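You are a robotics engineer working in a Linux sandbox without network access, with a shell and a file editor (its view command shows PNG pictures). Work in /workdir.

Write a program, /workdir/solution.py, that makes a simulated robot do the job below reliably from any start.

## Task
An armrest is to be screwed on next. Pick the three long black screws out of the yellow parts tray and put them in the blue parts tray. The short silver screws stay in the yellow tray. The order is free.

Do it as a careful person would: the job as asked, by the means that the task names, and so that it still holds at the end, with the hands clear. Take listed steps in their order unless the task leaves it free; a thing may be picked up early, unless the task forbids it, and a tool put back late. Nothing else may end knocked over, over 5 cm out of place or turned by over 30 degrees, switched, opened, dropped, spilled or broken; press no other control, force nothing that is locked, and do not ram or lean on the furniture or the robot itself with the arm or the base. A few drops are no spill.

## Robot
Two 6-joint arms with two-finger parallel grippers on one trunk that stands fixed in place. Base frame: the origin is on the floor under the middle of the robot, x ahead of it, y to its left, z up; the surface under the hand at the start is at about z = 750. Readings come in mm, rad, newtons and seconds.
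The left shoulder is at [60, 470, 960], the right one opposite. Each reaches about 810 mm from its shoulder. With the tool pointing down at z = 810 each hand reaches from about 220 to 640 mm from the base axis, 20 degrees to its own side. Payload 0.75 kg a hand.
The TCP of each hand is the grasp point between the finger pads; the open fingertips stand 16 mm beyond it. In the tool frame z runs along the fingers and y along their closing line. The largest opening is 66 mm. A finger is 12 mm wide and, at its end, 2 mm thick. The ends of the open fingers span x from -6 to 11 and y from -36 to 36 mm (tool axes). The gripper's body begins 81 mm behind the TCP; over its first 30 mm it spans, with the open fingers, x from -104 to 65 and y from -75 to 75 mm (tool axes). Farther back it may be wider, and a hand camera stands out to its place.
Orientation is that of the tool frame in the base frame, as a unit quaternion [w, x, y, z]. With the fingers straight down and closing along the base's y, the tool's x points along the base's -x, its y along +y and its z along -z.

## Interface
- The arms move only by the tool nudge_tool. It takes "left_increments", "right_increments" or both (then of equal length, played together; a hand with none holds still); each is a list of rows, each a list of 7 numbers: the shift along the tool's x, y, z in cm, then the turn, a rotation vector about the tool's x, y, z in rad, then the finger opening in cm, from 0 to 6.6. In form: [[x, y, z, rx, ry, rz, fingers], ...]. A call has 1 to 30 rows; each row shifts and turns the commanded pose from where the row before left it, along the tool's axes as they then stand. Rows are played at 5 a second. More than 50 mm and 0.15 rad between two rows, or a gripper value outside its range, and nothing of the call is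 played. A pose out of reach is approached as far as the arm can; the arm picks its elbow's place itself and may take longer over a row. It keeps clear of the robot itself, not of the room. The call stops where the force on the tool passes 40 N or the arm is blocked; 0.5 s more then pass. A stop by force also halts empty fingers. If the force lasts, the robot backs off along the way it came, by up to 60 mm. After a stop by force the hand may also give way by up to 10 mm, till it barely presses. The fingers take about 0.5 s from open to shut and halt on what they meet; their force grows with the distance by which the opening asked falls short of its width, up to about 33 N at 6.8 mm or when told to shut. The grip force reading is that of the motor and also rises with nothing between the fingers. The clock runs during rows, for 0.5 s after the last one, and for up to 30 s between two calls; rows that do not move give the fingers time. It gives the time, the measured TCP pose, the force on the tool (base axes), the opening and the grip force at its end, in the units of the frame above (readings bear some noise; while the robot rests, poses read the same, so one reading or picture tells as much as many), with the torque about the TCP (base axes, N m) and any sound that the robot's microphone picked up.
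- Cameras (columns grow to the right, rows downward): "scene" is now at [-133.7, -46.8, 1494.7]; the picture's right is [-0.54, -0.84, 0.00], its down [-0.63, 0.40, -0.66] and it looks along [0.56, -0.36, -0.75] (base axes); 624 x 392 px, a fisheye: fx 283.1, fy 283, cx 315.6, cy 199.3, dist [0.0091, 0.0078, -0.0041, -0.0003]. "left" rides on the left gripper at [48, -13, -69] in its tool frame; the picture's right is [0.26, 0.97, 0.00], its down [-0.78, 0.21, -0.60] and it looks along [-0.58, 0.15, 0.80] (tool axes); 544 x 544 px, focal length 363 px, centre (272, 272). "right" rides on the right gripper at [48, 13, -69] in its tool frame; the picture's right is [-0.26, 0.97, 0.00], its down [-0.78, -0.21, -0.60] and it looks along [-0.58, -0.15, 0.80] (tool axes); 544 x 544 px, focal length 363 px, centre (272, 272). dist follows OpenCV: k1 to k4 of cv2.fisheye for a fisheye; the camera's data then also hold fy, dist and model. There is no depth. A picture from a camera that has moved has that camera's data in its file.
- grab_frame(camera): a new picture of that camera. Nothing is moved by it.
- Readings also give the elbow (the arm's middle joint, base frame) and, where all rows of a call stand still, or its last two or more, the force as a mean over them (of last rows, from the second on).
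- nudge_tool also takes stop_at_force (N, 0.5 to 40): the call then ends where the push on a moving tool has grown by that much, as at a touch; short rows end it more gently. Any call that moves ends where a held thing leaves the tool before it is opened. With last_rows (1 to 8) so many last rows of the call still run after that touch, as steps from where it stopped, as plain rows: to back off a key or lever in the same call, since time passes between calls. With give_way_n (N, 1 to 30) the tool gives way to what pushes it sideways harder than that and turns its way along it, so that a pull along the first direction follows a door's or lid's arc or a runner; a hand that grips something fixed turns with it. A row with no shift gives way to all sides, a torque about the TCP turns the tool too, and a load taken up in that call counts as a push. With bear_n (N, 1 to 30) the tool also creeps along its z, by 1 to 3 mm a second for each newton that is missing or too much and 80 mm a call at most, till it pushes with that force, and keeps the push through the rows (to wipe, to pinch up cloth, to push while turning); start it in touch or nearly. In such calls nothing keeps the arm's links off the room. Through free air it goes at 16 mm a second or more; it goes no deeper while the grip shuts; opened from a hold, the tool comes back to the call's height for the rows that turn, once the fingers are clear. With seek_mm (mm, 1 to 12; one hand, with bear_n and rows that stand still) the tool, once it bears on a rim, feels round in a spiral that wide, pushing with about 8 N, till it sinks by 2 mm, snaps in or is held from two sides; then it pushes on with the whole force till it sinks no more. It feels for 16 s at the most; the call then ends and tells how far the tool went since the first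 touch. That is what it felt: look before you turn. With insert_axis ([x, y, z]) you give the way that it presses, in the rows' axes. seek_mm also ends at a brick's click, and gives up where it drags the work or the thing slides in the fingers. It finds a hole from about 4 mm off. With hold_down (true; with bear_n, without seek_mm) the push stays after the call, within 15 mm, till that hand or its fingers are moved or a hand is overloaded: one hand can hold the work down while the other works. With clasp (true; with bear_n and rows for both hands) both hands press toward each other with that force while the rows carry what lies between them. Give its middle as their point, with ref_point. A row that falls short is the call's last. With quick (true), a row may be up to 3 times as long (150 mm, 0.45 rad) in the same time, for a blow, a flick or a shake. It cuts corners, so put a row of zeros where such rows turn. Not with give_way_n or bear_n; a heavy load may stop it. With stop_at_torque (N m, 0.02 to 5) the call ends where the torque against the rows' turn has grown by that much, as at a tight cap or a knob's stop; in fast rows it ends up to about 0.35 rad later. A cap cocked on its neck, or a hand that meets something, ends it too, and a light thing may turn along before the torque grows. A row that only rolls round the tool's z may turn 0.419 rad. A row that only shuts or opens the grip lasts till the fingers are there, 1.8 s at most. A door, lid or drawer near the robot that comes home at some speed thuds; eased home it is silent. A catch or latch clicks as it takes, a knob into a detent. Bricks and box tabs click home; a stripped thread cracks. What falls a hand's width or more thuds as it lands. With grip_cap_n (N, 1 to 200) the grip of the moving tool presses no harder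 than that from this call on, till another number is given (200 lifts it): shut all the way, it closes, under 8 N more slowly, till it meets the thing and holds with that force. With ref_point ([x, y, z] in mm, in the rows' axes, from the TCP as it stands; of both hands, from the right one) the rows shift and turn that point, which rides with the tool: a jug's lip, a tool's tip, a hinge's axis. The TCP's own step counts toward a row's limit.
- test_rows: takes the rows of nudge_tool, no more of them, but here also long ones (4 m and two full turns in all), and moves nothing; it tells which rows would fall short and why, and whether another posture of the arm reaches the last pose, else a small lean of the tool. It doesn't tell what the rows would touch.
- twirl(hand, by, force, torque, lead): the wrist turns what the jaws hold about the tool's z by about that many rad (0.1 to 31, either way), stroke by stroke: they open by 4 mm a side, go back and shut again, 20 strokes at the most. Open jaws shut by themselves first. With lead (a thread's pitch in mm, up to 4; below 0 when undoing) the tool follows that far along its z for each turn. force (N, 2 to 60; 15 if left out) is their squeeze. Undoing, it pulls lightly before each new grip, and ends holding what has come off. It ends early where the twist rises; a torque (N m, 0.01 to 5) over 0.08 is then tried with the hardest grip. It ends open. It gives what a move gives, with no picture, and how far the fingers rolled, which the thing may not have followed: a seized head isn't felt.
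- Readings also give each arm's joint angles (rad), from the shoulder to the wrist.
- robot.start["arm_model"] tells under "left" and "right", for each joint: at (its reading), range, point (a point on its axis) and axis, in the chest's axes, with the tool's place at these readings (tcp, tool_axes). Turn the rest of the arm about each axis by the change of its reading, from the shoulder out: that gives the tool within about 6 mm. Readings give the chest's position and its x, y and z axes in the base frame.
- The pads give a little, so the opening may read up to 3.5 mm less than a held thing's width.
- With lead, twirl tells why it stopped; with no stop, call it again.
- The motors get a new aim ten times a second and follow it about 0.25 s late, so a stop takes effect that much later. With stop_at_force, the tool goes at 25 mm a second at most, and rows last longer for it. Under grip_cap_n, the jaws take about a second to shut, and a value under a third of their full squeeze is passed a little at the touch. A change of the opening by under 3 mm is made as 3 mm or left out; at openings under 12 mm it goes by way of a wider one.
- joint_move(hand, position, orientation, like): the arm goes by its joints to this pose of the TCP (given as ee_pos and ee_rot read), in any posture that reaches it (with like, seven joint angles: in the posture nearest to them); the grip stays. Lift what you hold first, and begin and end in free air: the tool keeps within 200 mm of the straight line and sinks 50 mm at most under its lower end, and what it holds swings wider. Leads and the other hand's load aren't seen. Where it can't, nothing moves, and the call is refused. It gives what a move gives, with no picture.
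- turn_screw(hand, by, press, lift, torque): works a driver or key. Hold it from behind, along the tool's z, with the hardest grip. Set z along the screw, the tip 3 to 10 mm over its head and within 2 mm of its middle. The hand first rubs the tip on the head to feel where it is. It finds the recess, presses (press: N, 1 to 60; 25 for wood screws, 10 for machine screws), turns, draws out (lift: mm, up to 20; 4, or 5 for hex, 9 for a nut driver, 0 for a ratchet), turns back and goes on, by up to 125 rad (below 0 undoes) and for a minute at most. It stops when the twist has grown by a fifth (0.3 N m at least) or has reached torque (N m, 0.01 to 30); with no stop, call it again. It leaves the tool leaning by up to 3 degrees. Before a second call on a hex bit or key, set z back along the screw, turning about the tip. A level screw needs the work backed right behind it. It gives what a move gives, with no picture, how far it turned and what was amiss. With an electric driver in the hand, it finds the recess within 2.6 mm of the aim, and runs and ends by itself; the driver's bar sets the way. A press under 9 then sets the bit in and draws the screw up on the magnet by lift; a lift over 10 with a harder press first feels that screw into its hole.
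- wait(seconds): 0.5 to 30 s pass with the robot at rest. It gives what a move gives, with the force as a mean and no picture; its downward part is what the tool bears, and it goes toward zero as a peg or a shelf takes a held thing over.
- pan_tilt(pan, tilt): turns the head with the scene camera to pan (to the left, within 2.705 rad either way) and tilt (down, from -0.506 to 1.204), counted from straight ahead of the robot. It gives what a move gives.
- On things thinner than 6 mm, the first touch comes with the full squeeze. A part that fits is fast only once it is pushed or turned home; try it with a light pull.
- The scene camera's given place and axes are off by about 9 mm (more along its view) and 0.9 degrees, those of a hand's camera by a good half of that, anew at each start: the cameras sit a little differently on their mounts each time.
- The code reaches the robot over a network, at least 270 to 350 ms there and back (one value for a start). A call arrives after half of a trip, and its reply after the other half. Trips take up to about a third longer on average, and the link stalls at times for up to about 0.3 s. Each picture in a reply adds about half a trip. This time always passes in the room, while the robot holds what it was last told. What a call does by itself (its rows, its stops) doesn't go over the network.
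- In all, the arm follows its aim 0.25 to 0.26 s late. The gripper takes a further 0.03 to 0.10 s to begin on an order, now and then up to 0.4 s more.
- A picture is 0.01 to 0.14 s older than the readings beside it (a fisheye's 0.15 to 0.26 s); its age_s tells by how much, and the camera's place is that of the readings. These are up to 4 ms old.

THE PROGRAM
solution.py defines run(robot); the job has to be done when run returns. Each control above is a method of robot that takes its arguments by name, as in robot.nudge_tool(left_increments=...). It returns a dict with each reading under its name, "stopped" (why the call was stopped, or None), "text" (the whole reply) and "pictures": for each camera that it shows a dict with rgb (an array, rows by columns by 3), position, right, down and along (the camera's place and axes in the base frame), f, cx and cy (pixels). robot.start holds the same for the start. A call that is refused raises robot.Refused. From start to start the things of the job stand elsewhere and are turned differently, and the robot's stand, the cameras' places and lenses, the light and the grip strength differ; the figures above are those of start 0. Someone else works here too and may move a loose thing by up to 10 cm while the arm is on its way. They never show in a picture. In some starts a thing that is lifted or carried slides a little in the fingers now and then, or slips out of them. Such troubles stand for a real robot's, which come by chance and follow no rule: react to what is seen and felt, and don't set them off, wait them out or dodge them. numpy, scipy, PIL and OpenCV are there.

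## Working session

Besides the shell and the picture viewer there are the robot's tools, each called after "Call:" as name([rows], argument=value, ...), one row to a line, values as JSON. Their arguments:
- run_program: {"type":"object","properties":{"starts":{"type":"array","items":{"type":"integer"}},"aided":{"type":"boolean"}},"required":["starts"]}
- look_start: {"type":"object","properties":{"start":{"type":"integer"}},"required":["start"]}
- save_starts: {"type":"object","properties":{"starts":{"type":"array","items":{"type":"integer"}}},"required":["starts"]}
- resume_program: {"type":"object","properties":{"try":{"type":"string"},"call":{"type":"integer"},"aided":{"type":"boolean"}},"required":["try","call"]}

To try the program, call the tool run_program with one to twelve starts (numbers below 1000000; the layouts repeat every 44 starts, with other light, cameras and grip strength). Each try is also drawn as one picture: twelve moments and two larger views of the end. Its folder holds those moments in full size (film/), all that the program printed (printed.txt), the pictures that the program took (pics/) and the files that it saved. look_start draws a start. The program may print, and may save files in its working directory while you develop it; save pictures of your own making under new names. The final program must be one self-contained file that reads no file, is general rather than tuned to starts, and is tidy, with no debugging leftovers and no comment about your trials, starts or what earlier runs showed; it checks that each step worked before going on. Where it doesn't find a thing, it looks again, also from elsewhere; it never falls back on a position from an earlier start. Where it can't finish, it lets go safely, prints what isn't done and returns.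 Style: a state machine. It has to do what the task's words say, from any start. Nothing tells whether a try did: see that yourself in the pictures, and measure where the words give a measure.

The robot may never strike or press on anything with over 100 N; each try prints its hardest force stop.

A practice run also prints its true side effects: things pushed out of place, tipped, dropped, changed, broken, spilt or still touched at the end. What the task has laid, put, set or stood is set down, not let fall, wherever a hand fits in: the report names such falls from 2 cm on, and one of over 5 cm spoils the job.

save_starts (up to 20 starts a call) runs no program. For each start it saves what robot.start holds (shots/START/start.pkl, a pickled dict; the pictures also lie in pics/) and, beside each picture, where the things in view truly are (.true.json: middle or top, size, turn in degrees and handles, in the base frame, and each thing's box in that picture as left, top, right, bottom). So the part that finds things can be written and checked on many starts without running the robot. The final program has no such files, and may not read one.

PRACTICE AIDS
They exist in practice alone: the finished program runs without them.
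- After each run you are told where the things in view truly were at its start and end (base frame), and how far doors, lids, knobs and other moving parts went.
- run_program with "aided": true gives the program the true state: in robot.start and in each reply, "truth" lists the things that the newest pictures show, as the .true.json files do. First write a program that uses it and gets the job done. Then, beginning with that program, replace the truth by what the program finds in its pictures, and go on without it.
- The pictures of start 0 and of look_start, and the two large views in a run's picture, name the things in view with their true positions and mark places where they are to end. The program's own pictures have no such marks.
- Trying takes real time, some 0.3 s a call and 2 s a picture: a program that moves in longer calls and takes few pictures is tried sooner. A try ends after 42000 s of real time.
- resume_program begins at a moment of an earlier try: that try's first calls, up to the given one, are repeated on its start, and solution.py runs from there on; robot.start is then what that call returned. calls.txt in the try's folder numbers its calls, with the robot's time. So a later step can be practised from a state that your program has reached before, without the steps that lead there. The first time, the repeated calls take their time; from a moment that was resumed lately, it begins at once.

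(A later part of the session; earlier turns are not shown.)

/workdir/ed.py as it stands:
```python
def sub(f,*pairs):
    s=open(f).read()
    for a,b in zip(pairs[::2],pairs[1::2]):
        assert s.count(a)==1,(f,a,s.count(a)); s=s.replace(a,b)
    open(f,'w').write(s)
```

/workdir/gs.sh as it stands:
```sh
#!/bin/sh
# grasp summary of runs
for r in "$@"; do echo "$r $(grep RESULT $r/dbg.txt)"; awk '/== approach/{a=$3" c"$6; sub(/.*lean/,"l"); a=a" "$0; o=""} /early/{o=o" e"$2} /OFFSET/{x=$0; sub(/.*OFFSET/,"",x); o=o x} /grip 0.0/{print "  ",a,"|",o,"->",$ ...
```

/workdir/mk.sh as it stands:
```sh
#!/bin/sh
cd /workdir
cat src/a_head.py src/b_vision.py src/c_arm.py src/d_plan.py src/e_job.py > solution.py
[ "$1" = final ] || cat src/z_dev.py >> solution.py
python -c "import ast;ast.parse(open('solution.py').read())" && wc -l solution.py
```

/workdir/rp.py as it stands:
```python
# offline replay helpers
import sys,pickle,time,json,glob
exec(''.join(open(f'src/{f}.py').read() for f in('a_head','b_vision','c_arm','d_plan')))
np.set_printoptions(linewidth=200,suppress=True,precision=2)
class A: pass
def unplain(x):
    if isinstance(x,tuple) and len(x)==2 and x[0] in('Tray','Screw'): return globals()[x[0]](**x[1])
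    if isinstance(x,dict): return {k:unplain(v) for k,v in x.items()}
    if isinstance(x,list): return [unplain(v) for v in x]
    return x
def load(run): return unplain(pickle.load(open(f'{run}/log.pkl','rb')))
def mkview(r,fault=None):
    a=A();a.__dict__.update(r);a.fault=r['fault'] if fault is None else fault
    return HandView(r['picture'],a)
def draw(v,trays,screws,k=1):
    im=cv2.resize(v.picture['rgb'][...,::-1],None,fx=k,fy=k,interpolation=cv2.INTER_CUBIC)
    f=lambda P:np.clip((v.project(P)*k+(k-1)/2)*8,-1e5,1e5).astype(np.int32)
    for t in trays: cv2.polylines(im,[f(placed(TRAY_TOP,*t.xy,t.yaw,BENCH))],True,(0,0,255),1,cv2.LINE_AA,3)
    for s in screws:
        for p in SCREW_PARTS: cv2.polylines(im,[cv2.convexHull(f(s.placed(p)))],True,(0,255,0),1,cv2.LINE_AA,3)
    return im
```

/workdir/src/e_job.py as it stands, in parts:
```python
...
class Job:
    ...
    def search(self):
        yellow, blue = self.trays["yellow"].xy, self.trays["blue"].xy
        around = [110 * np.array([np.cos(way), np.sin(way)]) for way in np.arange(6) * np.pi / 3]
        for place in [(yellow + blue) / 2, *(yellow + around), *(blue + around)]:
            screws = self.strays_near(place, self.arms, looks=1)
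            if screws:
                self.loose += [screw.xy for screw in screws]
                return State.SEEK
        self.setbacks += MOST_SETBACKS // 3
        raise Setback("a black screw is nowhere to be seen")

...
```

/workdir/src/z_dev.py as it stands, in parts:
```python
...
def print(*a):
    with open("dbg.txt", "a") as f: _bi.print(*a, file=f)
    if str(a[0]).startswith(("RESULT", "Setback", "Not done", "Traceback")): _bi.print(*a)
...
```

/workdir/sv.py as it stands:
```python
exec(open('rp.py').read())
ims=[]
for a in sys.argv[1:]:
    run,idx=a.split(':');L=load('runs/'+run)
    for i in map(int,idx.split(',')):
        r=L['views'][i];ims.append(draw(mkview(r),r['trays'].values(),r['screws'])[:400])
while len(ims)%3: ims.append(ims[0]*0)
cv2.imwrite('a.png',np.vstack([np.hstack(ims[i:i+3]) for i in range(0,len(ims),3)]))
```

View /workdir/a.png

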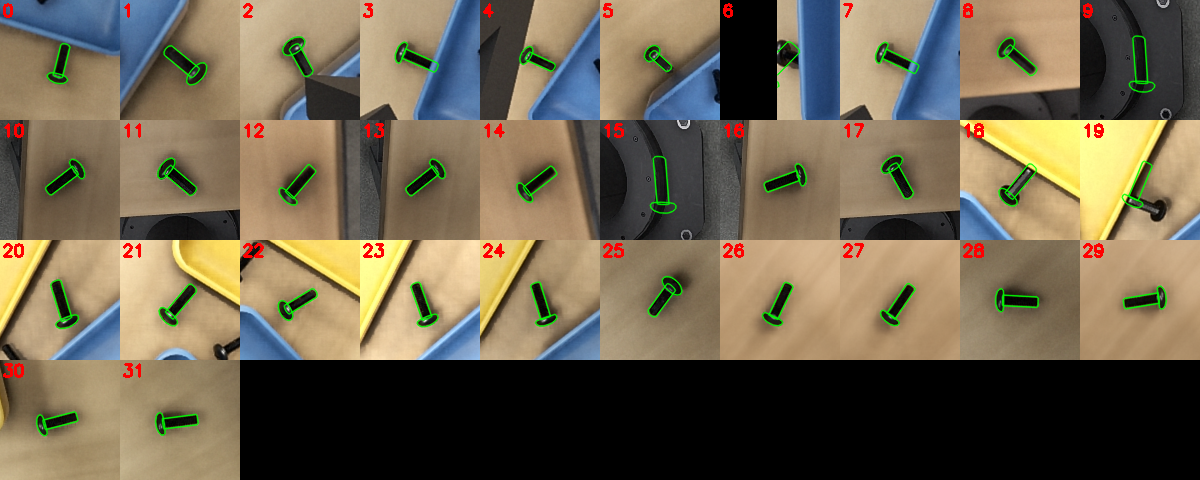

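```bash
cd /workdir && python - <<'E'
from ed import sub
sub('src/e_job.py',
'''        around = [110 * np.array([np.cos(way), np.sin(way)]) for way in np.arange(6) * np.pi / 3]
        for place in [(yellow + blue) / 2, *(yellow + around), *(blue + around)]:
''',
'''        ways = np.arange(6) * np.pi / 3 + 0.3 * self.setbacks
        around = 100 * np.column_stack([np.cos(ways), np.sin(ways)])
        for place in [blue, (yellow + blue) / 2, yellow, *(yellow + around), *(blue + around)]:
''')
E
./mk.sh; cat > sd.sh <<'E'
#!/bin/sh
# set-down summary of runs
for r in "$@"; do printf "%s " "${r##*start}"; awk '/spot blue/{o=$0; sub(/.*off /,"",o); sub(/ /,"/",o)} /== set_down/{c=$6; l=$0; sub(/.*lean /,"",l); sub(/ .*/,"",l); s=1; printf "[c%s l%s g%s off%s", c, l, $NF, o} s&&/TOUCH/{z=$0; sub(/\].*/,"",z); sub(/.* /,"",z); printf " z%s] ", z; s=0} /== relay/{printf "R"} /Setback/{printf "!! "}' $r/dbg.txt; echo; done
E
chmod +x sd.sh; ./sd.sh runs/016_*
```

```text
1519 solution.py
500 [c0.2 l12 g15 off4/0 z-1.7] [c0.5 l0 g14 off0/0 z-1.5] [c1.1 l8 g11 off3/0 z] 
501 [c1.5 l32 g13 off3/0 z-1.4] [c5.1 l40 g9 off7/0 z] [c6.9 l40 g6 off0/0 z9.6] !! [c10.1 l44 g7 off3/-5 z] !! !! !! 
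502 [c2.0 l24 g13 off3/0 z-4.4] [c2.1 l20 g10 off7/0 z-3.4] [c2.6 l32 g12 off12/0 z-2.5] 
503 [c0.8 l20 g19 off3/0 z] [c0.6 l4 g12 off3/0 z-3.2] [c1.0 l0 g9 off3/0 z0.5] 
504 [c0.6 l12 g13 off0/0 z0.2] [c1.3 l20 g18 off0/0 z0.3] [c2.1 l28 g13 off0/0 z-0.4] 
505 R[c1.0 l20 g54 off/     spot blue [ 514. -147.] 30 share 0.97  z-0.2] [c0.1 l8 g22 off3/0 z-1.8] [c8.5 l44 g6 off7/0 z] R[c0.8 l24 g50 off7/0 z-0.9] [c1.4 l16 g10 off4/0 z-1.3] 
506 [c1.4 l24 g15 off8/0 z-1.4] [c0.2 l0 g22 off3/0 z0.4] [c1.3 l0 g9 off0/0!! 
507 [c3.0 l32 g9 off4/5 z1.2] [c4.0 l40 g12 off4/5 z-2.5] [c6.0 l32 g7 off4/0 z-1.6] 
508 [c0.3 l12 g22 off8/0 z] [c0.3 l0 g20 off3/0 z-2.4] [c0.9 l0 g20 off4/0 z-2.8] 
509 [c0.1 l8 g25 off4/0 z] [c0.4 l4 g13 off3/0 z-0.8] [c1.5 l0 g12 off0/0 z-0.6] 
510 [c0.2 l8 g16 off6/0 z-1.6] [c0.0 l0 g17 off7/0 z-5.1] [c3.1 l4 g11 off3/0 z-2.2] 
511 [c0.5 l8 g16 off3/0 z-2.2] [c0.7 l16 g26 off3/0 z1.5] [c2.3 l8 g23 off3/0 z-0.4] 
```

Call:
run_program(starts=[501,505,17,23,29,14,512,513])

```text
start 501: the program ran to its end; ended at 220 s after 85 calls; force stops 0; side effects: none; picture: runs/017_start501/film.png
truly, at the start (base frame, mm): long screw middle [547.0, 84.0, 759.0], turned -108.0 degrees; parts tray middle [418.0, -155.0, 763.0], turned -158.0 degrees; long screw middle [517.0, 53.0, 759.0], turned -61.0 degrees; long screw middle [569.0, 48.0, 759.0], turned -14.0 degrees; parts tray middle [562.0, 39.0, 763.0], turned -45.0 degrees; short screw middle [579.0, 3.0, 759.0], turned -138.0 degrees; short screw middle [604.0, 25.0, 759.0], turned 175.0 degrees
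truly, at the end (base frame, mm): parts tray middle [419.0, -156.0, 763.0], turned -158.0 degrees
truly, parts that move: spares drawer slides from 0 (shut) to 360 (open) mm: 0 at the start, 0 to 0 on the way, 0 at the end; third swivel hood of the base turns from 0 (shut) to 360 (open) degrees: -0 at the start, -0 to -0 on the way, -0 at the end; third twin wheel of the base turns from 0 (shut) to 360 (open) degrees: 0 at the start, 0 to 0 on the way, 0 at the end; fifth swivel hood of the base turns from 0 (shut) to 360 (open) degrees: -0 at the start, -0 to -0 on the way, -0 at the end; fifth twin wheel of the base turns from 0 (shut) to 360 (open) degrees: -0 at the start, -0 to -0 on the way, -0 at the end
RESULT done True setbacks 0 t 219.6

start 505: the program ran to its end; ended at 320 s after 132 calls; force stops 0; side effects: none; picture: runs/017_start505/film.png
truly, at the start (base frame, mm): long screw middle [559.0, 80.0, 759.0], turned -108.0 degrees; parts tray middle [487.0, -134.0, 763.0], turned -151.0 degrees; long screw middle [528.0, 49.0, 759.0], turned -61.0 degrees; long screw middle [580.0, 44.0, 759.0], turned -14.0 degrees; short screw middle [590.0, -1.0, 759.0], turned -138.0 degrees; parts tray middle [573.0, 35.0, 763.0], turned -45.0 degrees; short screw middle [616.0, 21.0, 759.0], turned 175.0 degrees
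truly, at the end (base frame, mm): parts tray middle [486.0, -133.0, 763.0], turned -151.0 degrees; long screw middle [526.0, 71.0, 759.0], turned -104.0 degrees; long screw middle [503.0, -128.0, 759.0], turned 122.0 degrees
truly, parts that move: spares drawer slides from 0 (shut) to 360 (open) mm: 0 at the start, 0 to 0 on the way, 0 at the end; third swivel hood of the base turns from 0 (shut) to 360 (open) degrees: -0 at the start, -0 to -0 on the way, -0 at the end; third twin wheel of the base turns from 0 (shut) to 360 (open) degrees: 0 at the start, 0 to 0 on the way, 0 at the end
Setback: the fingers shut on no screw.
Setback: the fingers shut on no screw.
Setback: no screw is within reach.
Setback: no screw is within reach.
Setback: no screw is within reach.
Setback: no screw is within reach.
Not done: 2 of the 3 black screws are known to be in the blue tray.
RESULT done False setbacks 30 t 319.4

start 17: the program ran to its end; ended at 233 s after 85 calls; force stops 0; side effects: none; picture: runs/017_start17/film.png
truly, at the start (base frame, mm): long screw middle [547.0, 84.0, 759.0], turned -108.0 degrees; parts tray middle [418.0, -155.0, 763.0], turned -158.0 degrees; long screw middle [517.0, 53.0, 759.0], turned -61.0 degrees; long screw middle [569.0, 49.0, 759.0], turned -14.0 degrees; parts tray middle [562.0, 39.0, 763.0], turned -45.0 degrees; short screw middle [579.0, 3.0, 759.0], turned -138.0 degrees; short screw middle [604.0, 25.0, 759.0], turned 175.0 degrees
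truly, at the end (base frame, mm): parts tray middle [419.0, -157.0, 763.0], turned -159.0 degrees; long screw middle [415.0, -153.0, 759.0], turned -64.0 degrees; fifth twin wheel of the base middle [745.0, -507.0, 863.0], turned to -0.0 degrees (shut 0.0, open 360.0)
truly, parts that move: spares drawer slides from 0 (shut) to 360 (open) mm: 0 at the start, 0 to 0 on the way, 0 at the end; third swivel hood of the base turns from 0 (shut) to 360 (open) degrees: -0 at the start, -0 to -0 on the way, -0 at the end; third twin wheel of the base turns from 0 (shut) to 360 (open) degrees: 0 at the start, 0 to 0 on the way, 0 at the end; fifth swivel hood of the base turns from 0 (shut) to 360 (open) degrees: -0 at the start, -0 to -0 on the way, -0 at the end; fifth twin wheel of the base turns from 0 (shut) to 360 (open) degrees: -0 at the start, -0 to -0 on the way, -0 at the end
RESULT done True setbacks 0 t 232.9

start 23: the program ran to its end; ended at 170 s after 70 calls; force stops 0; side effects: none; picture: runs/017_start23/film.png
truly, at the start (base frame, mm): long screw middle [660.0, 197.0, 759.0], turned -108.0 degrees; parts tray middle [469.0, -98.0, 763.0], turned -113.0 degrees; long screw middle [630.0, 166.0, 759.0], turned -61.0 degrees; long screw middle [681.0, 161.0, 759.0], turned -14.0 degrees; parts tray middle [675.0, 151.0, 763.0], turned -45.0 degrees
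truly, at the end (base frame, mm): parts tray middle [471.0, -96.0, 763.0], turned -113.0 degrees
truly, parts that move: spares drawer slides from 0 (shut) to 360 (open) mm: 0 at the start, 0 to 0 on the way, 0 at the end; third swivel hood of the base turns from 0 (shut) to 360 (open) degrees: -0 at the start, -0 to -0 on the way, -0 at the end; third twin wheel of the base turns from 0 (shut) to 360 (open) degrees: 0 at the start, 0 to 0 on the way, 0 at the end; fourth swivel hood of the base turns from 0 (shut) to 360 (open) degrees: -0 at the start, -0 to -0 on the way, -0 at the end; fourth twin wheel of the base turns from 0 (shut) to 360 (open) degrees: 0 at the start, 0 to 0 on the way, 0 at the end
RESULT done True setbacks 0 t 169.8

start 29: the program ran to its end; ended at 161 s after 69 calls; force stops 0; side effects: none; picture: runs/017_start29/film.png
truly, at the start (base frame, mm): long screw middle [583.0, 120.0, 759.0], turned -108.0 degrees; parts tray middle [512.0, -55.0, 763.0], turned -177.0 degrees; long screw middle [552.0, 89.0, 759.0], turned -61.0 degrees; long screw middle [604.0, 84.0, 759.0], turned -14.0 degrees; parts tray middle [597.0, 74.0, 763.0], turned -45.0 degrees; short screw middle [614.0, 38.0, 759.0], turned -138.0 degrees; short screw middle [640.0, 61.0, 759.0], turned 175.0 degrees
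truly, at the end (base frame, mm): parts tray middle [510.0, -53.0, 763.0], turned -177.0 degrees; long screw middle [509.0, -53.0, 759.0], turned 13.0 degrees
truly, parts that move: spares drawer slides from 0 (shut) to 360 (open) mm: 0 at the start, 0 to 0 on the way, 0 at the end; third swivel hood of the base turns from 0 (shut) to 360 (open) degrees: -0 at the start, -0 to -0 on the way, -0 at the end; third twin wheel of the base turns from 0 (shut) to 360 (open) degrees: 0 at the start, 0 to 0 on the way, 0 at the end; fourth swivel hood of the base turns from 0 (shut) to 360 (open) degrees: -0 at the start, -0 to -0 on the way, -0 at the end
RESULT done True setbacks 0 t 160.5

start 14: the program ran to its end; ended at 282 s after 114 calls; force stops 0; side effects: none; picture: runs/017_start14/film.png
truly, at the start (base frame, mm): parts tray middle [400.0, -184.0, 763.0], turned -111.0 degrees; short screw middle [604.0, 27.0, 759.0], turned -138.0 degrees; parts tray middle [587.0, 64.0, 763.0], turned -45.0 degrees
truly, at the end (base frame, mm): parts tray middle [399.0, -184.0, 763.0], turned -111.0 degrees; long screw middle [388.0, -201.0, 759.0], turned 14.0 degrees
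truly, parts that move: spares drawer slides from 0 (shut) to 360 (open) mm: 0 at the start, 0 to 0 on the way, 0 at the end; third swivel hood of the base turns from 0 (shut) to 360 (open) degrees: -0 at the start, -0 to -0 on the way, -0 at the end; third twin wheel of the base turns from 0 (shut) to 360 (open) degrees: 0 at the start, 0 to 0 on the way, 0 at the end; fourth swivel hood of the base turns from 0 (shut) to 360 (open) degrees: -0 at the start, -0 to -0 on the way, -0 at the end; fourth twin wheel of the base turns from 0 (shut) to 360 (open) degrees: 0 at the start, 0 to 0 on the way, 0 at the end
RESULT done True setbacks 0 t 282.0

start 512: the program ran to its end; ended at 188 s after 75 calls; force stops 0; side effects: none; picture: runs/017_start512/film.png
truly, at the start (base frame, mm): parts tray middle [431.0, -194.0, 763.0], turned 53.0 degrees; parts tray middle [572.0, -105.0, 763.0], turned -45.0 degrees; fifth twin wheel of the base middle [744.0, -578.0, 863.0], turned to -0.0 degrees (shut 0.0, open 360.0); fifth swivel hood of the base middle [740.0, -573.0, 845.0], turned to -0.0 degrees (shut 0.0, open 360.0)
truly, at the end (base frame, mm): long screw middle [442.0, -185.0, 759.0], turned -117.0 degrees; parts tray middle [429.0, -197.0, 763.0], turned 53.0 degrees; long screw middle [448.0, -163.0, 759.0], turned 79.0 degrees; long screw middle [418.0, -208.0, 759.0], turned -37.0 degrees; short screw middle [590.0, -144.0, 759.0], turned -140.0 degrees
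truly, parts that move: fifth twin wheel of the base turns from 0 (shut) to 360 (open) degrees: -0 at the start, -0 to -0 on the way, -0 at the end; fifth swivel hood of the base turns from 0 (shut) to 360 (open) degrees: -0 at the start, -0 to -0 on the way, -0 at the end; spares drawer slides from 0 (shut) to 360 (open) mm: 0 at the start, 0 to 0 on the way, 0 at the end; third swivel hood of the base turns from 0 (shut) to 360 (open) degrees: -0 at the start, -0 to -0 on the way, -0 at the end; third twin wheel of the base turns from 0 (shut) to 360 (open) degrees: 0 at the start, 0 to 0 on the way, 0 at the end; fourth swivel hood of the base turns from 0 (shut) to 360 (open) degrees: -0 at the start, -0 to -0 on the way, -0 at the end
RESULT done True setbacks 0 t 188.3

start 513: the program ran to its end; ended at 167 s after 69 calls; force stops 0; side effects: none; picture: runs/017_start513/film.png
truly, at the start (base frame, mm): long screw middle [583.0, 119.0, 759.0], turned -108.0 degrees; parts tray middle [512.0, -55.0, 763.0], turned -177.0 degrees; long screw middle [553.0, 89.0, 759.0], turned -61.0 degrees; long screw middle [604.0, 84.0, 759.0], turned -14.0 degrees; short screw middle [614.0, 38.0, 759.0], turned -138.0 degrees; parts tray middle [598.0, 74.0, 763.0], turned -45.0 degrees; short screw middle [640.0, 60.0, 759.0], turned 175.0 degrees
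truly, at the end (base frame, mm): long screw middle [527.0, -56.0, 759.0], turned -27.0 degrees; parts tray middle [511.0, -56.0, 763.0], turned -177.0 degrees; long screw middle [506.0, -37.0, 759.0], turned -117.0 degrees
truly, parts that move: spares drawer slides from 0 (shut) to 360 (open) mm: 0 at the start, 0 to 0 on the way, 0 at the end; third swivel hood of the base turns from 0 (shut) to 360 (open) degrees: -0 at the start, -0 to -0 on the way, -0 at the end; third twin wheel of the base turns from 0 (shut) to 360 (open) degrees: 0 at the start, 0 to 0 on the way, 0 at the end; fourth swivel hood of the base turns from 0 (shut) to 360 (open) degrees: -0 at the start, -0 to -0 on the way, -0 at the end
RESULT done True setbacks 0 t 167.2
```

```bash
cd /workdir && ./sd.sh runs/017_*; ./gs.sh runs/017_start505 runs/016_start505; awk '/== approach/{n++} n>=3' runs/017_start505/dbg.txt | cut -c1-170 | head -120
```

```text
14 [c10.9 l44 g5 off9/0 z-1.6] R[c0.1 l8 g90 off9/0 z-3.2] [c0.0 l0 g19 off4/0 z] [c9.9 l44 g7 off4/0 z-0.3] 
17 [c1.2 l12 g23 off3/0 z-1.2] [c9.2 l44 g6 off3/0 z-1.8] [c9.6 l44 g4 off0/0 z-3.2] 
23 [c5.1 l40 g13 off13/0 z-0.7] [c5.9 l32 g10 off0/0 z] [c6.4 l28 g7 off3/0 z-1.8] 
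29 [c3.9 l32 g19 off4/0 z-1.6] [c4.0 l40 g17 off3/0 z0.2] [c5.0 l32 g13 off7/0 z1.5] 
501 [c1.2 l16 g23 off4/0 z-1.2] [c9.3 l44 g6 off4/0 z-4.5] [c9.3 l44 g6 off0/0 z-0.1] 
505 !! !! [c9.6 l44 g5 off7/0 z-1.3] R[c0.8 l20 g42 off7/0 z-2.7] [c0.1 l8 g20 off3/0 z-2.1] !! !! !! !! 
512 [c0.2 l8 g22 off3/0 z-1.4] [c0.1 l0 g21 off0/0 z-3.2] [c2.4 l16 g10 off7/0 z-1.9] 
513 [c3.4 l28 g15 off0/0 z-2.3] [c4.0 l28 g14 off0/0 z0.5] [c4.2 l40 g17 off3/0 z-1.5] 
runs/017_start505 RESULT done False setbacks 30 t 319.4
 left c5.7 l28 b-27 D579 o19 s0 a-6 g12 | e1.1 [ 0.1 1.9 -1.4] -> 0.0
 ! Setback: the fingers shut on no screw.
 left c5.5 l40 b13 D576 o19 s-0 a-12 g4 | e-3.8 [ 2.9 0.3 -1.3] -> 0.0
 ! Setback: the fingers shut on no screw.
 left c3.5 l20 b2 D568 o23 s11 a-10 g6 | e-1.0 [-1.9 1.1 -1.8] -> 10.8
 left c4.1 l28 b-25 D575 o23 s1 a-7 g12 | e-0.7 [-0.3 -1.2 -1.7] -> 4.8
 right c1.2 l16 b-2 D547 o16 s0 a-0 g37 | e7.7 [ 7.1 2.2 -2. ] e1.2 [ 0.5 -1. -0.3] -> 4.1
 ! Setback: no screw is within reach.
 ! Setback: no screw is within reach.
 ! Setback: no screw is within reach.
 ! Setback: no screw is within reach.
runs/016_start505 RESULT done True setbacks 0 t 329.6
 left c5.9 l28 b-28 D580 o16 s-3 a4 g12 | e2.0 [ 0.8 -0.6 0.5] -> 4.1
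 right c1.0 l12 b1 D546 o16 s0 a0 g34 | e7.5 [ 3.6 0.4 -0.7] e1.5 [-1.5 0.6 0.7] -> 4.8
 left c4.4 l16 b-4 D579 o23 s11 a19 g5 | [-1.2 0.6 -0.1] -> 10.8
 left c4.7 l20 b5 D578 o23 s11 a-20 g5 | e-0.3 [ 0. -1.1 -2.1] -> 10.8
 right c1.0 l12 b6 D547 o23 s-1 a2 g46 | e1.5 [-0. -0.3 0.1] -> 4.9
== approach left t=98 cost 3.5 tip [562.6  75.3 756.1] lean 20 side 2 D 568 roll 0.1 open 23 s 11 askew -10 gap 6
   mv z820 D549 err(r,t,z) [ 0.9 -0.9  0.5] rot 0.4 lag-2 F[ 5 -5  4]
   mv z794 D556 err(r,t,z) [-0.   1.3 -1.7] rot 0.3 lag-2 F[-21  15   4]
   look#12
      track [2.4 5.8] 2
   mv z770 D562 err(r,t,z) [0.5 0.3 3.4] rot 0.5 lag-2 F[-12   8   4]
   look#13
      track [-0.3  0.4] -0
   mv z756 D566 err(r,t,z) [-0.5 -0.7 -2.5] rot 0.7 lag-10 F[-22  17   6] TOUCH
   early -1.0 bias -2.3
   look#14
      track [ 0.5 -0.5] 2
   OFFSET [-1.9  1.1 -1.8]
== grasp left t=117 
   grip 0.0 -> 10.8 sway -1.9 z 753.5 F[ 8 -6  4]
== carry left t=120 
   mv z798 D569 err(r,t,z) [ 0.2 -0.4 -1.3] rot 0.7 lag58 F[-3  2 -9]
   mv z802 D576 err(r,t,z) [ 1.6  0.  -2.6] rot 0.5 lag-2 F[-18  28   5]
   look#15
      spot blue [ 488.6 -130.4] 28 share 0.68 off 7 0
== set_down left t=126 cost 9.6 tip [ 461.2 -132.7  763.6] lean 44 side 3 D 578 roll 0.0 open 18 s 106 askew 10 gap 5
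   mv z778 D577 err(r,t,z) [-0.8 -0.  -0.4] rot 0.4 lag-2 F[ 5 -8  5]
   mv z765 D578 err(r,t,z) [ 1.   1.4 -1.3] rot 0.3 lag-9 F[-5  7  4] TOUCH
   grip 17.8 -> 17.8 sway 0.0 z 763.9 F[  6 -11  -1]
   mv z821 D579 err(r,t,z) [-0.7  0.8 -1. ] rot 0.2 lag46 F[-3  4 -8]
== count left t=136 
   mv z875 D560 err(r,t,z) [-1.7  1.1  1.1] rot 0.6 lag35 F[ 13 -20  -4]
   look#16
      fit blue [ 482.4 -133.6] 28.2 tilt [ 0.2 -0.1] dz -3.4
      screws [ 454.9 -122.2] -88
== seek left t=144 
   mv z883 D555 err(r,t,z) [-0.8 -0.3  1.6] rot 0.5 lag-9 F[-15  13   0]
   look#17
      fit yellow [571.8  45.7] -47.1 tilt [-0.1 -0.4] dz -5.2
      screws [578.8  49.6] 56 [523.7  67.4] 18
      silver [588.7  15. ] [612.   27.2]
      option left 11.1
      option right 18.6
== approach left t=148 cost 4.1 tip [580.6  48.8 760.6] lean 28 side -25 D 575 roll -1.5 open 23 s 1 askew -7 gap 12
   mv z825 D547 err(r,t,z) [-0.5 -0.3 -0.4] rot 0.6 lag-2 F[-2  0  5]
   mv z799 D558 err(r,t,z) [1.6 0.9 1.6] rot 0.5 lag-2 F[-10   7   3]
   look#18
      track [1.1 5.2] -1
   mv z775 D567 err(r,t,z) [-1.1 -0.4 -0.7] rot 0.4 lag-2 F[-25  17   3]
   look#19
      track [0.  0.9] 0
   mv z761 D573 err(r,t,z) [ 0.6 -0.  -2.2] rot 0.4 lag-10 F[-25  19   7] TOUCH
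   early -0.7 bias -2.3
   look#20
      track [ 1.1 -0.3] -0
   OFFSET [-0.3 -1.2 -1.7]
== grasp left t=161 
   grip 0.0 -> 4.8 sway 8.2 z 755.7 F[-25  17   6]
== carry left t=169 
   mv z798 D575 err(r,t,z) [ 0.1 -1.   1.4] rot 0.2 lag41 F[-4  3 -8]
== relay left t=172 
   mv z795 D553 err(r,t,z) [-0.7  0.1  1.4] rot 0.6 lag39 F[ 19 -20  -5]
== set_down left t=174 cost 0.8 tip [458.   -8.  753.5] lean 20 side -13 D 552 roll -1.9 open 18 s -121 askew -18 gap 42
   mv z767 D552 err(r,t,z) [-0.7  1.5 -1.3] rot 0.5 lag-2 F[-3  3  5]
   mv z754 D552 err(r,t,z) [ 0.  -1.8 -2.7] rot 0.1 lag-10 F[ 5 -5  4] TOUCH
   grip 14.0 -> 13.7 sway 0.0 z 751.4 F[-2  5  0]
   mv z821 D552 err(r,t,z) [-0.7 -0.3  1.4] rot 0.2 lag37 F[-2  4 -8]
== count left t=184 
   mv z875 D560 err(r,t,z) [-1.2 -0.6 -0.5] rot 0.7 lag-2 F[-13  23   1]
   look#21
      fit blue [ 482.6 -133.4] 28.2 tilt [ 0.2 -0.1] dz -3.2
      screws [ 455.2 -122. ] -88
== seek left t=186 
   mv z883 D554 err(r,t,z) [ 1.1 -0.3  1.9] rot 0.6 lag0 F[-9  9  2]
   look#22
      fit yellow [569.9  46.7] -47.2 tilt [-0.1 -0.5] dz -5.3
      screws [521.7  68.5] 19
      silver [592.1  10.3] [585.9  17.7] [615.3  20.1] [609.2  30.3]
   mv z884 D555 err(r,t,z) [ 0.   0.8 -0.4] rot 0.2 lag-2 F[-16  22  -4]
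   look#23
      screws [451.9 -11.9] 76 [522.3  66.3] 20
      option left 14.9
      option right 1.3
   mv z1005 D384 err(r,t,z) [-1.6 -1.3 -1.1] rot 1.0 lag15 F[ 9 -3  1]
   mv z876 D527 err(r,t,z) [0.1 1.2 4.7] rot 0.4 lag-2 F[-16 -13  -2]
   camera [-2.6 -3.4  1.6]
   look#24
      fit blue [ 488.2 -142.7] 27.4 tilt [ 0.7 -3.1] dz -0.2
      screws [ 460.9 -130.4] -88
   mv z869 D551 err(r,t,z) [-0.5  0.7  0.7] rot 0.2 lag-2 F[-15 -16   1]
   look#25
      fit yellow [575.4  40. ] -47.9 tilt [-0.3 -2.1] dz 6.5
      screws [527.5  62.4] 17
      silver [592.5   9.1] [615.7  21.4]
   mv z878 D548 err(r,t,z) [-0.1  0.4  1.4] rot 0.1 lag41 F[ 6  7 -5]
   look#26
      screws [536.5   7. ] -47 [457.1 -21.4] 75
      option right 1.3
== approach right t=215 cost 1.2 tip [457.5 -20.6 751.7] lean 16 side -2 D 547 roll -0.6 open 16 s 0 askew -0 gap 37
   mv z820 D534 err(r,t,z) [ 1.2 -1.7 -0.2] rot 0.4 lag-2 F[5 6 5]
   mv z794 D538 err(r,t,z) [ 0.7 -0.1  0.5] rot 0.3 lag-2 F[-16 -16   3]
   look#27
      track [1.4 8.2] -1
   mv z766 D550 err(r,t,z) [ 0.4 -0.6  0.3] rot 0.1 lag-2 F[-16 -18   3]
   look#28
      track [0.7 1.1] 0
   mv z752 D555 err(r,t,z) [3.7 0.1 6.2] rot 0.6 lag-10 F[-6 -8 12] TOUCH
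   early 7.7 bias 6.2
   look#29
      track [-1.9 -3.8] -3
   OFFSET [ 7.1  2.2 -2. ]
   mv z776 D557 err(r,t,z) [ 1.4 -0.1  1.8] rot 0.1 lag48 F[ 2  2 -9]
   mv z766 D547 err(r,t,z) [ 1.1 -0.3  3. ] rot 0.2 lag44 F[20 21 -6]
   look#30
      track [-0.1 -1.4] 0
   mv z752 D549 err(r,t,z) [ 0.7  1.7 -0.3] rot 0.5 lag-10 F[-20 -22   8] TOUCH
   early 1.2 bias 6.2
   look#31
      track [0.1 0.8] 0
   OFFSET [ 0.5 -1.  -0.3]
== grasp right t=241 
   grip 0.0 -> 4.1 sway 1.5 z 751.4 F[-12 -12   7]
== carry right t=244 
   mv z798 D551 err(r,t,z) [-0.  -0.9  1.6] rot 0.3 lag43 F[ 0  0 -8]
   mv z795 D535 err(r,t,z) [-0.7 -0.  -0.2] rot 0.4 lag46 F[12 10 -6]
```

View /workdir/runs/017_start505/ov0.jpg

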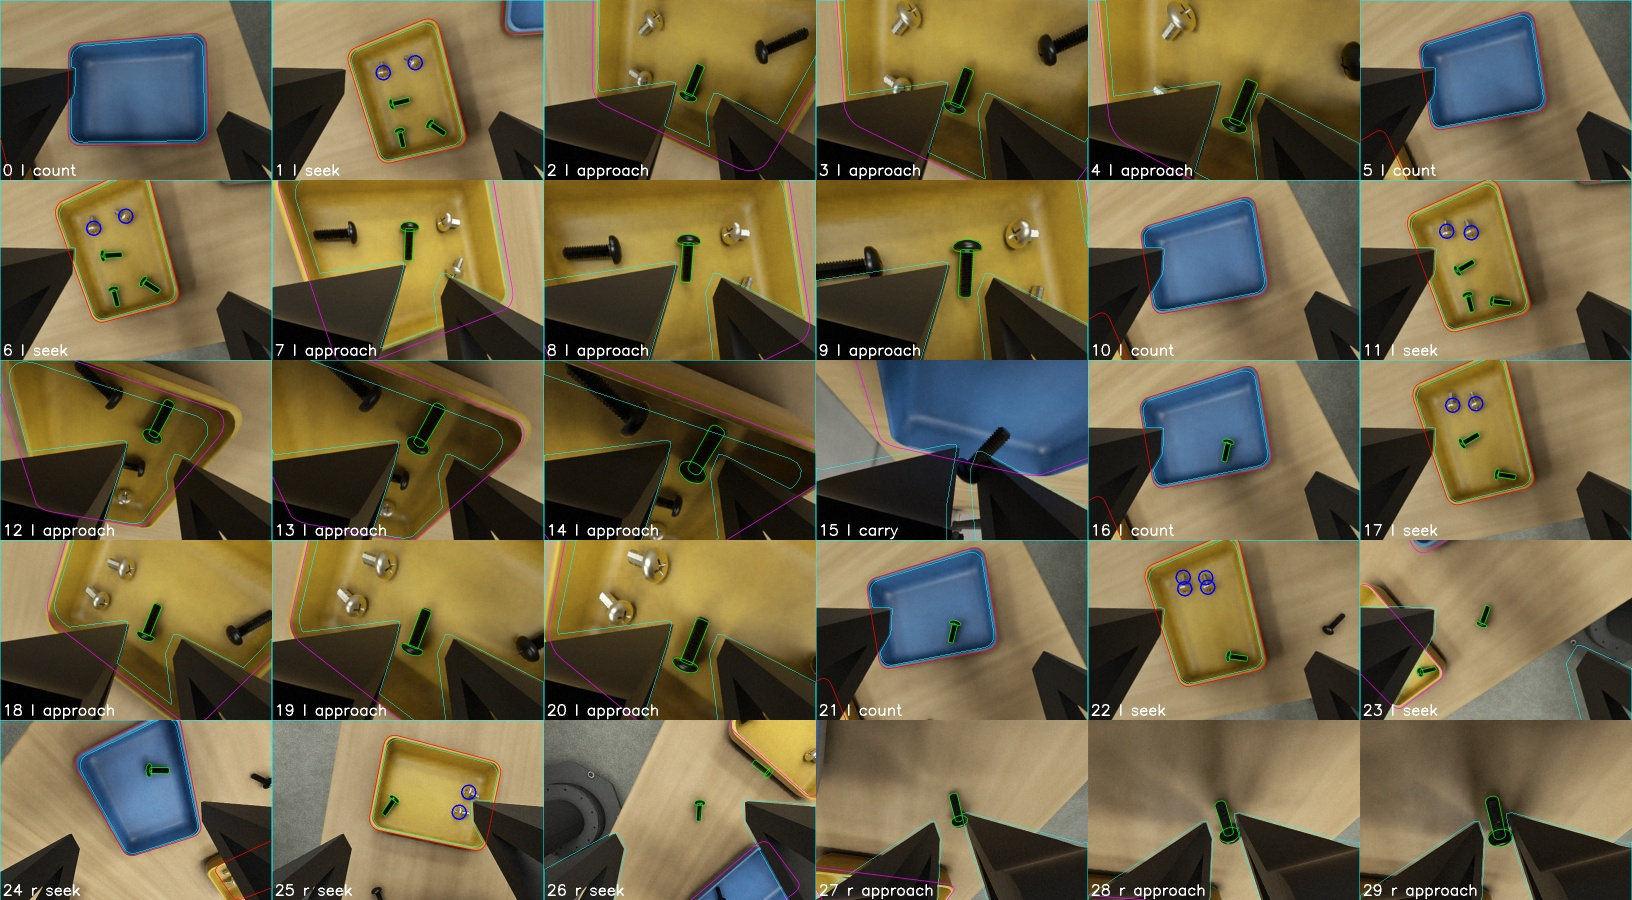

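```bash
cd /workdir && awk '/== approach/{n++} n<3' runs/017_start505/dbg.txt | cut -c1-170 | sed -n '6,80p'; python sv.py 017_start505:3,4,8,9,6,11
```

```text
== count left t=7 
   mv z861 D569 err(r,t,z) [-0.6 -2.2  0.9] rot 0.5 lag-2 F[-16  25   1]
   camera [-10.2  -1.6  10.3]
   look#0
      fit blue [ 483.7 -132.2] 28.1 tilt [ 0.3 -0.2] dz -3.5
      screws
== seek left t=15 
   mv z880 D564 err(r,t,z) [ 0.6 -0.3  4.9] rot 0.5 lag39 F[-4  3 -9]
   look#1
      fit yellow [570.1  32.3] -45.7 tilt [-0.4 -0.2] dz -5.0
      screws [575.8  40.4] 42 [523.7  47.7] -6 [554.9  79.4] -52
      silver [581.1  -4.4] [609.9  21. ]
      option left 12.7
      option right 11.5
== approach left t=18 cost 5.7 tip [576.7  39.5 759.6] lean 28 side -27 D 579 roll -1.2 open 19 s 0 askew -6 gap 12
   mv z824 D551 err(r,t,z) [2.5 0.1 2. ] rot 0.6 lag-2 F[-4  2  4]
   mv z798 D561 err(r,t,z) [ 0.6 -0.7  0.4] rot 0.2 lag-2 F[-23  17   3]
   look#2
      track [0.3 5.4] -2
   mv z774 D571 err(r,t,z) [-1.9 -0.1  0.4] rot 0.4 lag-2 F[-23  15   4]
   look#3
      track [-0.4  0.7] 0
   mv z760 D577 err(r,t,z) [ 2.4  0.  -0.4] rot 0.5 lag-9 F[1 1 5] TOUCH
   early 1.1 bias 0.0
   look#4
      track [0.3 0.4] -0
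   OFFSET [ 0.1  1.9 -1.4]
== grasp left t=33 
   grip 0.0 -> 0.0 sway 6.5 z 756.5 F[ 8 -5  4]
   grip 19.0 -> 18.6 sway -6.5 z 755.9 F[-13   9   4]
Setback: the fingers shut on no screw.
== count left t=38 
   mv z821 D579 err(r,t,z) [ 0.9  1.6 -0.2] rot 0.3 lag49 F[-4  3 -8]
   mv z875 D559 err(r,t,z) [1.5 0.8 2.7] rot 0.9 lag40 F[-3  4 -6]
   look#5
      fit blue [ 482.3 -133.8] 28.1 tilt [ 0.2 -0.1] dz -3.5
      screws
== seek left t=44 
   mv z883 D560 err(r,t,z) [ 0.6  0.7 -0.2] rot 0.2 lag-2 F[-21  19  -2]
   look#6
      fit yellow [570.1  32.4] -45.8 tilt [ 0.  -0.5] dz -5.1
      screws [578.5  36.7] 31 [523.7  47.5] -6 [555.1  79.3] -53
      silver [582.3  -4.5] [610.4  21.1]
      option left 12.5
      option right 13.3
== approach left t=48 cost 5.5 tip [577.9  36.5 759.5] lean 40 side 13 D 576 roll 1.5 open 19 s -0 askew -12 gap 4
   mv z824 D542 err(r,t,z) [-0.1  0.  -2.4] rot 0.3 lag4 F[1 0 3]
   mv z798 D555 err(r,t,z) [-0.3  0.   0.8] rot 0.3 lag-2 F[-15  16   5]
   look#7
      track [-1.5  3.8] 0
   mv z774 D565 err(r,t,z) [ 0.8  0.4 -0.1] rot 0.2 lag-2 F[-19  21   5]
   look#8
      track [0.2 1.2] -3
   mv z760 D567 err(r,t,z) [-0.8 -0.6 -6.1] rot 0.4 lag-9 F[-18  19   6] TOUCH
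   mv z756 D568 err(r,t,z) [ 0.7 -0.5 -1.3] rot 0.4 lag13 F[ 12 -14  -2] TOUCH
   early -3.8 bias -2.3
   look#9
      track [ 1.3 -0.2] -0
   OFFSET [ 2.9  0.3 -1.3]
== grasp left t=73 
   grip 0.0 -> 0.0 sway -6.3 z 755.0 F[ 2 -1 -1]
   grip 19.0 -> 19.0 sway 6.3 z 755.6 F[ 5 -8 -1]
Setback: the fingers shut on no screw.
== count left t=78 
   mv z821 D568 err(r,t,z) [-0.  -0.9  2.7] rot 0.4 lag38 F[ 6 -6 -7]
   mv z875 D560 err(r,t,z) [ 2.1 -2.   4.8] rot 0.8 lag40 F[ 10 -18  -4]
   look#10
      fit blue [ 482.6 -133.4] 28.1 tilt [ 0.3 -0.1] dz -3.3
      screws
== seek left t=94 
   mv z883 D560 err(r,t,z) [-0.3 -0.9 -0.9] rot 0.2 lag-2 F[-19  17  -1]
   look#11
      fit yellow [569.9  42.8] -46.0 tilt [-0.2 -0.4] dz -4.7
      screws [577.4  47.4] 57 [555.2  84.6] -53 [522.5  65. ] 19
      silver [586.4  13.7] [611.8  24.2]
```

View /workdir/a.png

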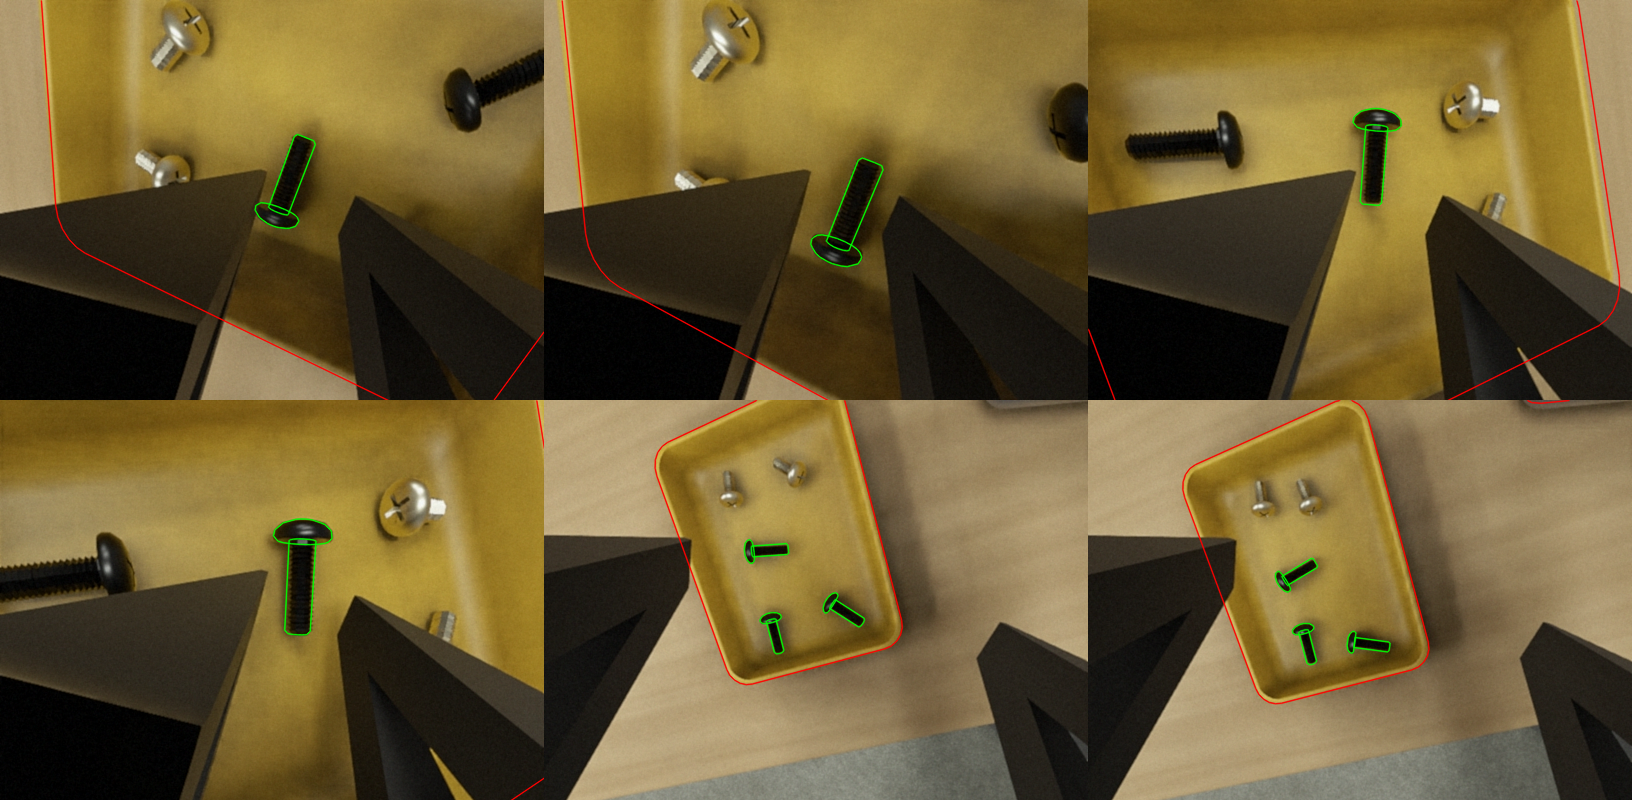

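```bash
cd /workdir && cat > gstat.py <<'E'
import re,glob,sys,numpy as np
R=[]
for run in sorted(sum((glob.glob(a) for a in sys.argv[1:]),[])):
    st='';T=[]
    for l in open(run+'/dbg.txt'):
        if l.startswith('=='):
            st=l.split()[1]
            if st=='approach':
                g=lambda k:float(re.search(k+r' (-?[\d.]+)',l).group(1))
                cur=dict(run=run[5:],cost=g('cost'),lean=g('lean'),side=g('side'),open=g('open'),s=g(' s'),gap=g('gap'));T=[]
        m=re.search(r'mv z(\d+) .*\[(.*?)\] rot .* lag(-?\d+) F\[(.*?)\] TOUCH',l)
        if m and st=='approach': T.append((float(m[1]),[float(x) for x in m[2].split()],int(m[3]),[int(x) for x in m[4].split()]))
        if 'OFFSET' in l: cur['off']=[float(x) for x in re.search(r'\[(.*)\]',l)[1].split()]
        m=re.search(r'grip 0.0 -> ([\d.]+) sway (\S+) z (\S+) F\[(.*?)\]',l)
        if m and st=='grasp':
            t=T[-1];R.append(dict(cur,n=len(T),er=t[1][0],ez=t[1][2],lag=t[2],F=t[3],w=float(m[1]),sink=round(float(m[3])-t[0]-t[1][2],1),F2=m[4]))
print(len(R),'grasps')
for r in R:
    if r['w']<2.5: print('MISS',r)
ok=[r for r in R if r['w']>=2.5]
for k in('ez','er','sink'): print(k,np.percentile([r[k] for r in ok],[0,5,25,50,75,95,100]).round(1))
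print('Fz',np.unique([r['F'][2] for r in ok],return_counts=True))
for lo,hi in((0,5),(5,15),(15,22),(22,45)):
    s=[r for r in R if lo<=abs(r['side'])<hi];print('side',lo,hi,len(s),sum(r['w']<2.5 for r in s))
for lo,hi in((0,15),(15,25),(25,35),(35,50)):
    s=[r for r in R if lo<=r['lean']<hi];print('lean',lo,hi,len(s),sum(r['w']<2.5 for r in s))
print([ (r['run'],r['ez'],r['F'][2],r['lag']) for r in ok if r['n']>1])
E
python gstat.py 'runs/01[2-7]_*'
```

```text
223 grasps
MISS {'run': '012_start23', 'cost': 11.7, 'lean': 36.0, 'side': -36.0, 'open': 13.0, 's': 0.0, 'gap': 8.0, 'off': [1.2, -2.8, -1.9], 'n': 3, 'er': -0.4, 'ez': -3.2, 'lag': -9, 'F': [-26, 11, 6], 'w': 0.0, 'sink': 1.5, 'F2': '-10   4   5'}
MISS {'run': '014_start33', 'cost': 8.1, 'lean': 20.0, 'side': 8.0, 'open': 23.0, 's': 10.0, 'gap': 4.0, 'off': [2.4, 0.3, -1.2], 'n': 1, 'er': 2.9, 'ez': -0.4, 'lag': -10, 'F': [8, 10, 5], 'w': 2.0, 'sink': -0.7, 'F2': '10 10  5'}
MISS {'run': '015_start50', 'cost': 3.7, 'lean': 16.0, 'side': -8.0, 'open': 23.0, 's': 11.0, 'gap': 5.0, 'off': [-0.9, -1.2, -2.4], 'n': 1, 'er': 2.2, 'ez': -2.4, 'lag': -10, 'F': [-13, 14, 4], 'w': 2.4, 'sink': -0.9, 'F2': '-3  2 -1'}
MISS {'run': '017_start505', 'cost': 5.7, 'lean': 28.0, 'side': -27.0, 'open': 19.0, 's': 0.0, 'gap': 12.0, 'off': [0.1, 1.9, -1.4], 'n': 1, 'er': 2.4, 'ez': -0.4, 'lag': -9, 'F': [1, 1, 5], 'w': 0.0, 'sink': -3.1, 'F2': ' 8 -5  4'}
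MISS {'run': '017_start505', 'cost': 5.5, 'lean': 40.0, 'side': 13.0, 'open': 19.0, 's': -0.0, 'gap': 4.0, 'off': [2.9, 0.3, -1.3], 'n': 2, 'er': 0.7, 'ez': -1.3, 'lag': 13, 'F': [12, -14, -2], 'w': 0.0, 'sink': 0.3, 'F2': ' 2 -1 -1'}
ez [-3.3 -2.4 -1.   0.   0.9  2.9  4.5]
er [-2.  -0.5  0.5  1.1  1.8  3.   4.4]
sink [-6.9 -4.8 -2.6 -1.  -0.3  0.2  1.3]
Fz (array([ 3,  4,  5,  6,  7,  8,  9, 10, 11, 12, 13, 14, 15]), array([ 1, 13, 32, 56, 54, 34, 13,  4,  4,  3,  1,  1,  2]))
side 0 5 85 0
side 5 15 85 3
side 15 22 12 0
side 22 45 41 2
lean 0 15 62 0
lean 15 25 108 2
lean 25 35 23 1
lean 35 50 30 2
[('012_start14', 0.0, 11, -12), ('012_start17', 0.4, 5, -10), ('012_start21', -0.1, 6, -11), ('013_start29', 0.3, 7, -10), ('014_start39', -0.3, 5, -9), ('014_start53', -0.3, 10, -12), ('016_start505', 0.0, 7, -10), ('017_start14', -0.3, 12, -11), ('017_start23', 0.0, 8, -10), ('017_start501', 0.0, 9, -3), ('017_start505', -0.3, 8, -10)]
```

```bash
cd /workdir && cat tp2.py; ls shots | wc -l; ls shots | tr '\n' ' '; tail -n 12 runs/017_start505/calls.txt | cut -c1-150
```

```text
exec(open('tp.py').read().split("if __name__")[0])
mode=sys.argv[1]
rng=np.random.default_rng(int(sys.argv[2]) if len(sys.argv)>2 else 0)
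out=[]
for s in range(44):
    rb=Rb();rb.start=pickle.load(open(f'shots/{s}/start.pkl','rb'));arms=[Arm(rb,h) for h in('left','right')]
    Y,B=layout(s)
    if mode=='std':
        sc=[Screw(placed(np.array([x,y,0]),*Y.xy,Y.yaw,0)[:2],Y.yaw+np.radians(a),TRAY_FLOOR) for x,y,a in((-42.5,21.6,353),(-42,-21.6,40),(-2,11.5,87))]
        c=[min([p.cost for a in arms for p in [plan_grasp(a,x,[Y,B],[y for y in sc if y is not x])] if p]+[99]) for x in sc]
        out.append(f'{s}:'+'/'.join(f'{x:.0f}' for x in c))
    else:
        for k in range(3):
            while 1:
                l=rng.uniform(-1,1,2)*TRAY_HALF;ya=rng.uniform(0,6.28)
                x=Screw(placed(np.append(l,0),*Y.xy,Y.yaw,0)[:2],Y.yaw+ya,TRAY_FLOOR)
                g=wall_gap(x.placed(SCREW_SURFACE),[Y],Y.xy).min()
                if 0<g and (mode=='any' or g<1):break
            c=min([p.cost for a in arms for p in [plan_grasp(a,x,[Y,B],[])] if p]+[99])
            out.append(c)
            if c>25: print(s,Y.xy,np.degrees(Y.yaw),l,np.degrees(ya).round(),f'{g:.1f} {c:.0f}')
print(' '.join(out) if mode=='std' else np.percentile(out,[10,25,50,75,90]))
46
0 1 10 11 12 13 14 15 16 17 18 19 2 20 21 22 23 24 25 26 27 28 29 3 30 31 32 33 34 35 36 37 38 39 4 40 41 42 43 44 45 5 6 7 8 9 121 289.0 s grab_frame
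122 293.3 s nudge_tool
123 293.7 s grab_frame
124 300.1 s nudge_tool
125 300.5 s grab_frame
126 303.8 s nudge_tool
127 304.2 s grab_frame
128 308.3 s nudge_tool
129 308.6 s grab_frame
130 311.7 s nudge_tool
131 312.1 s grab_frame
132 319.4 s nudge_tool
```

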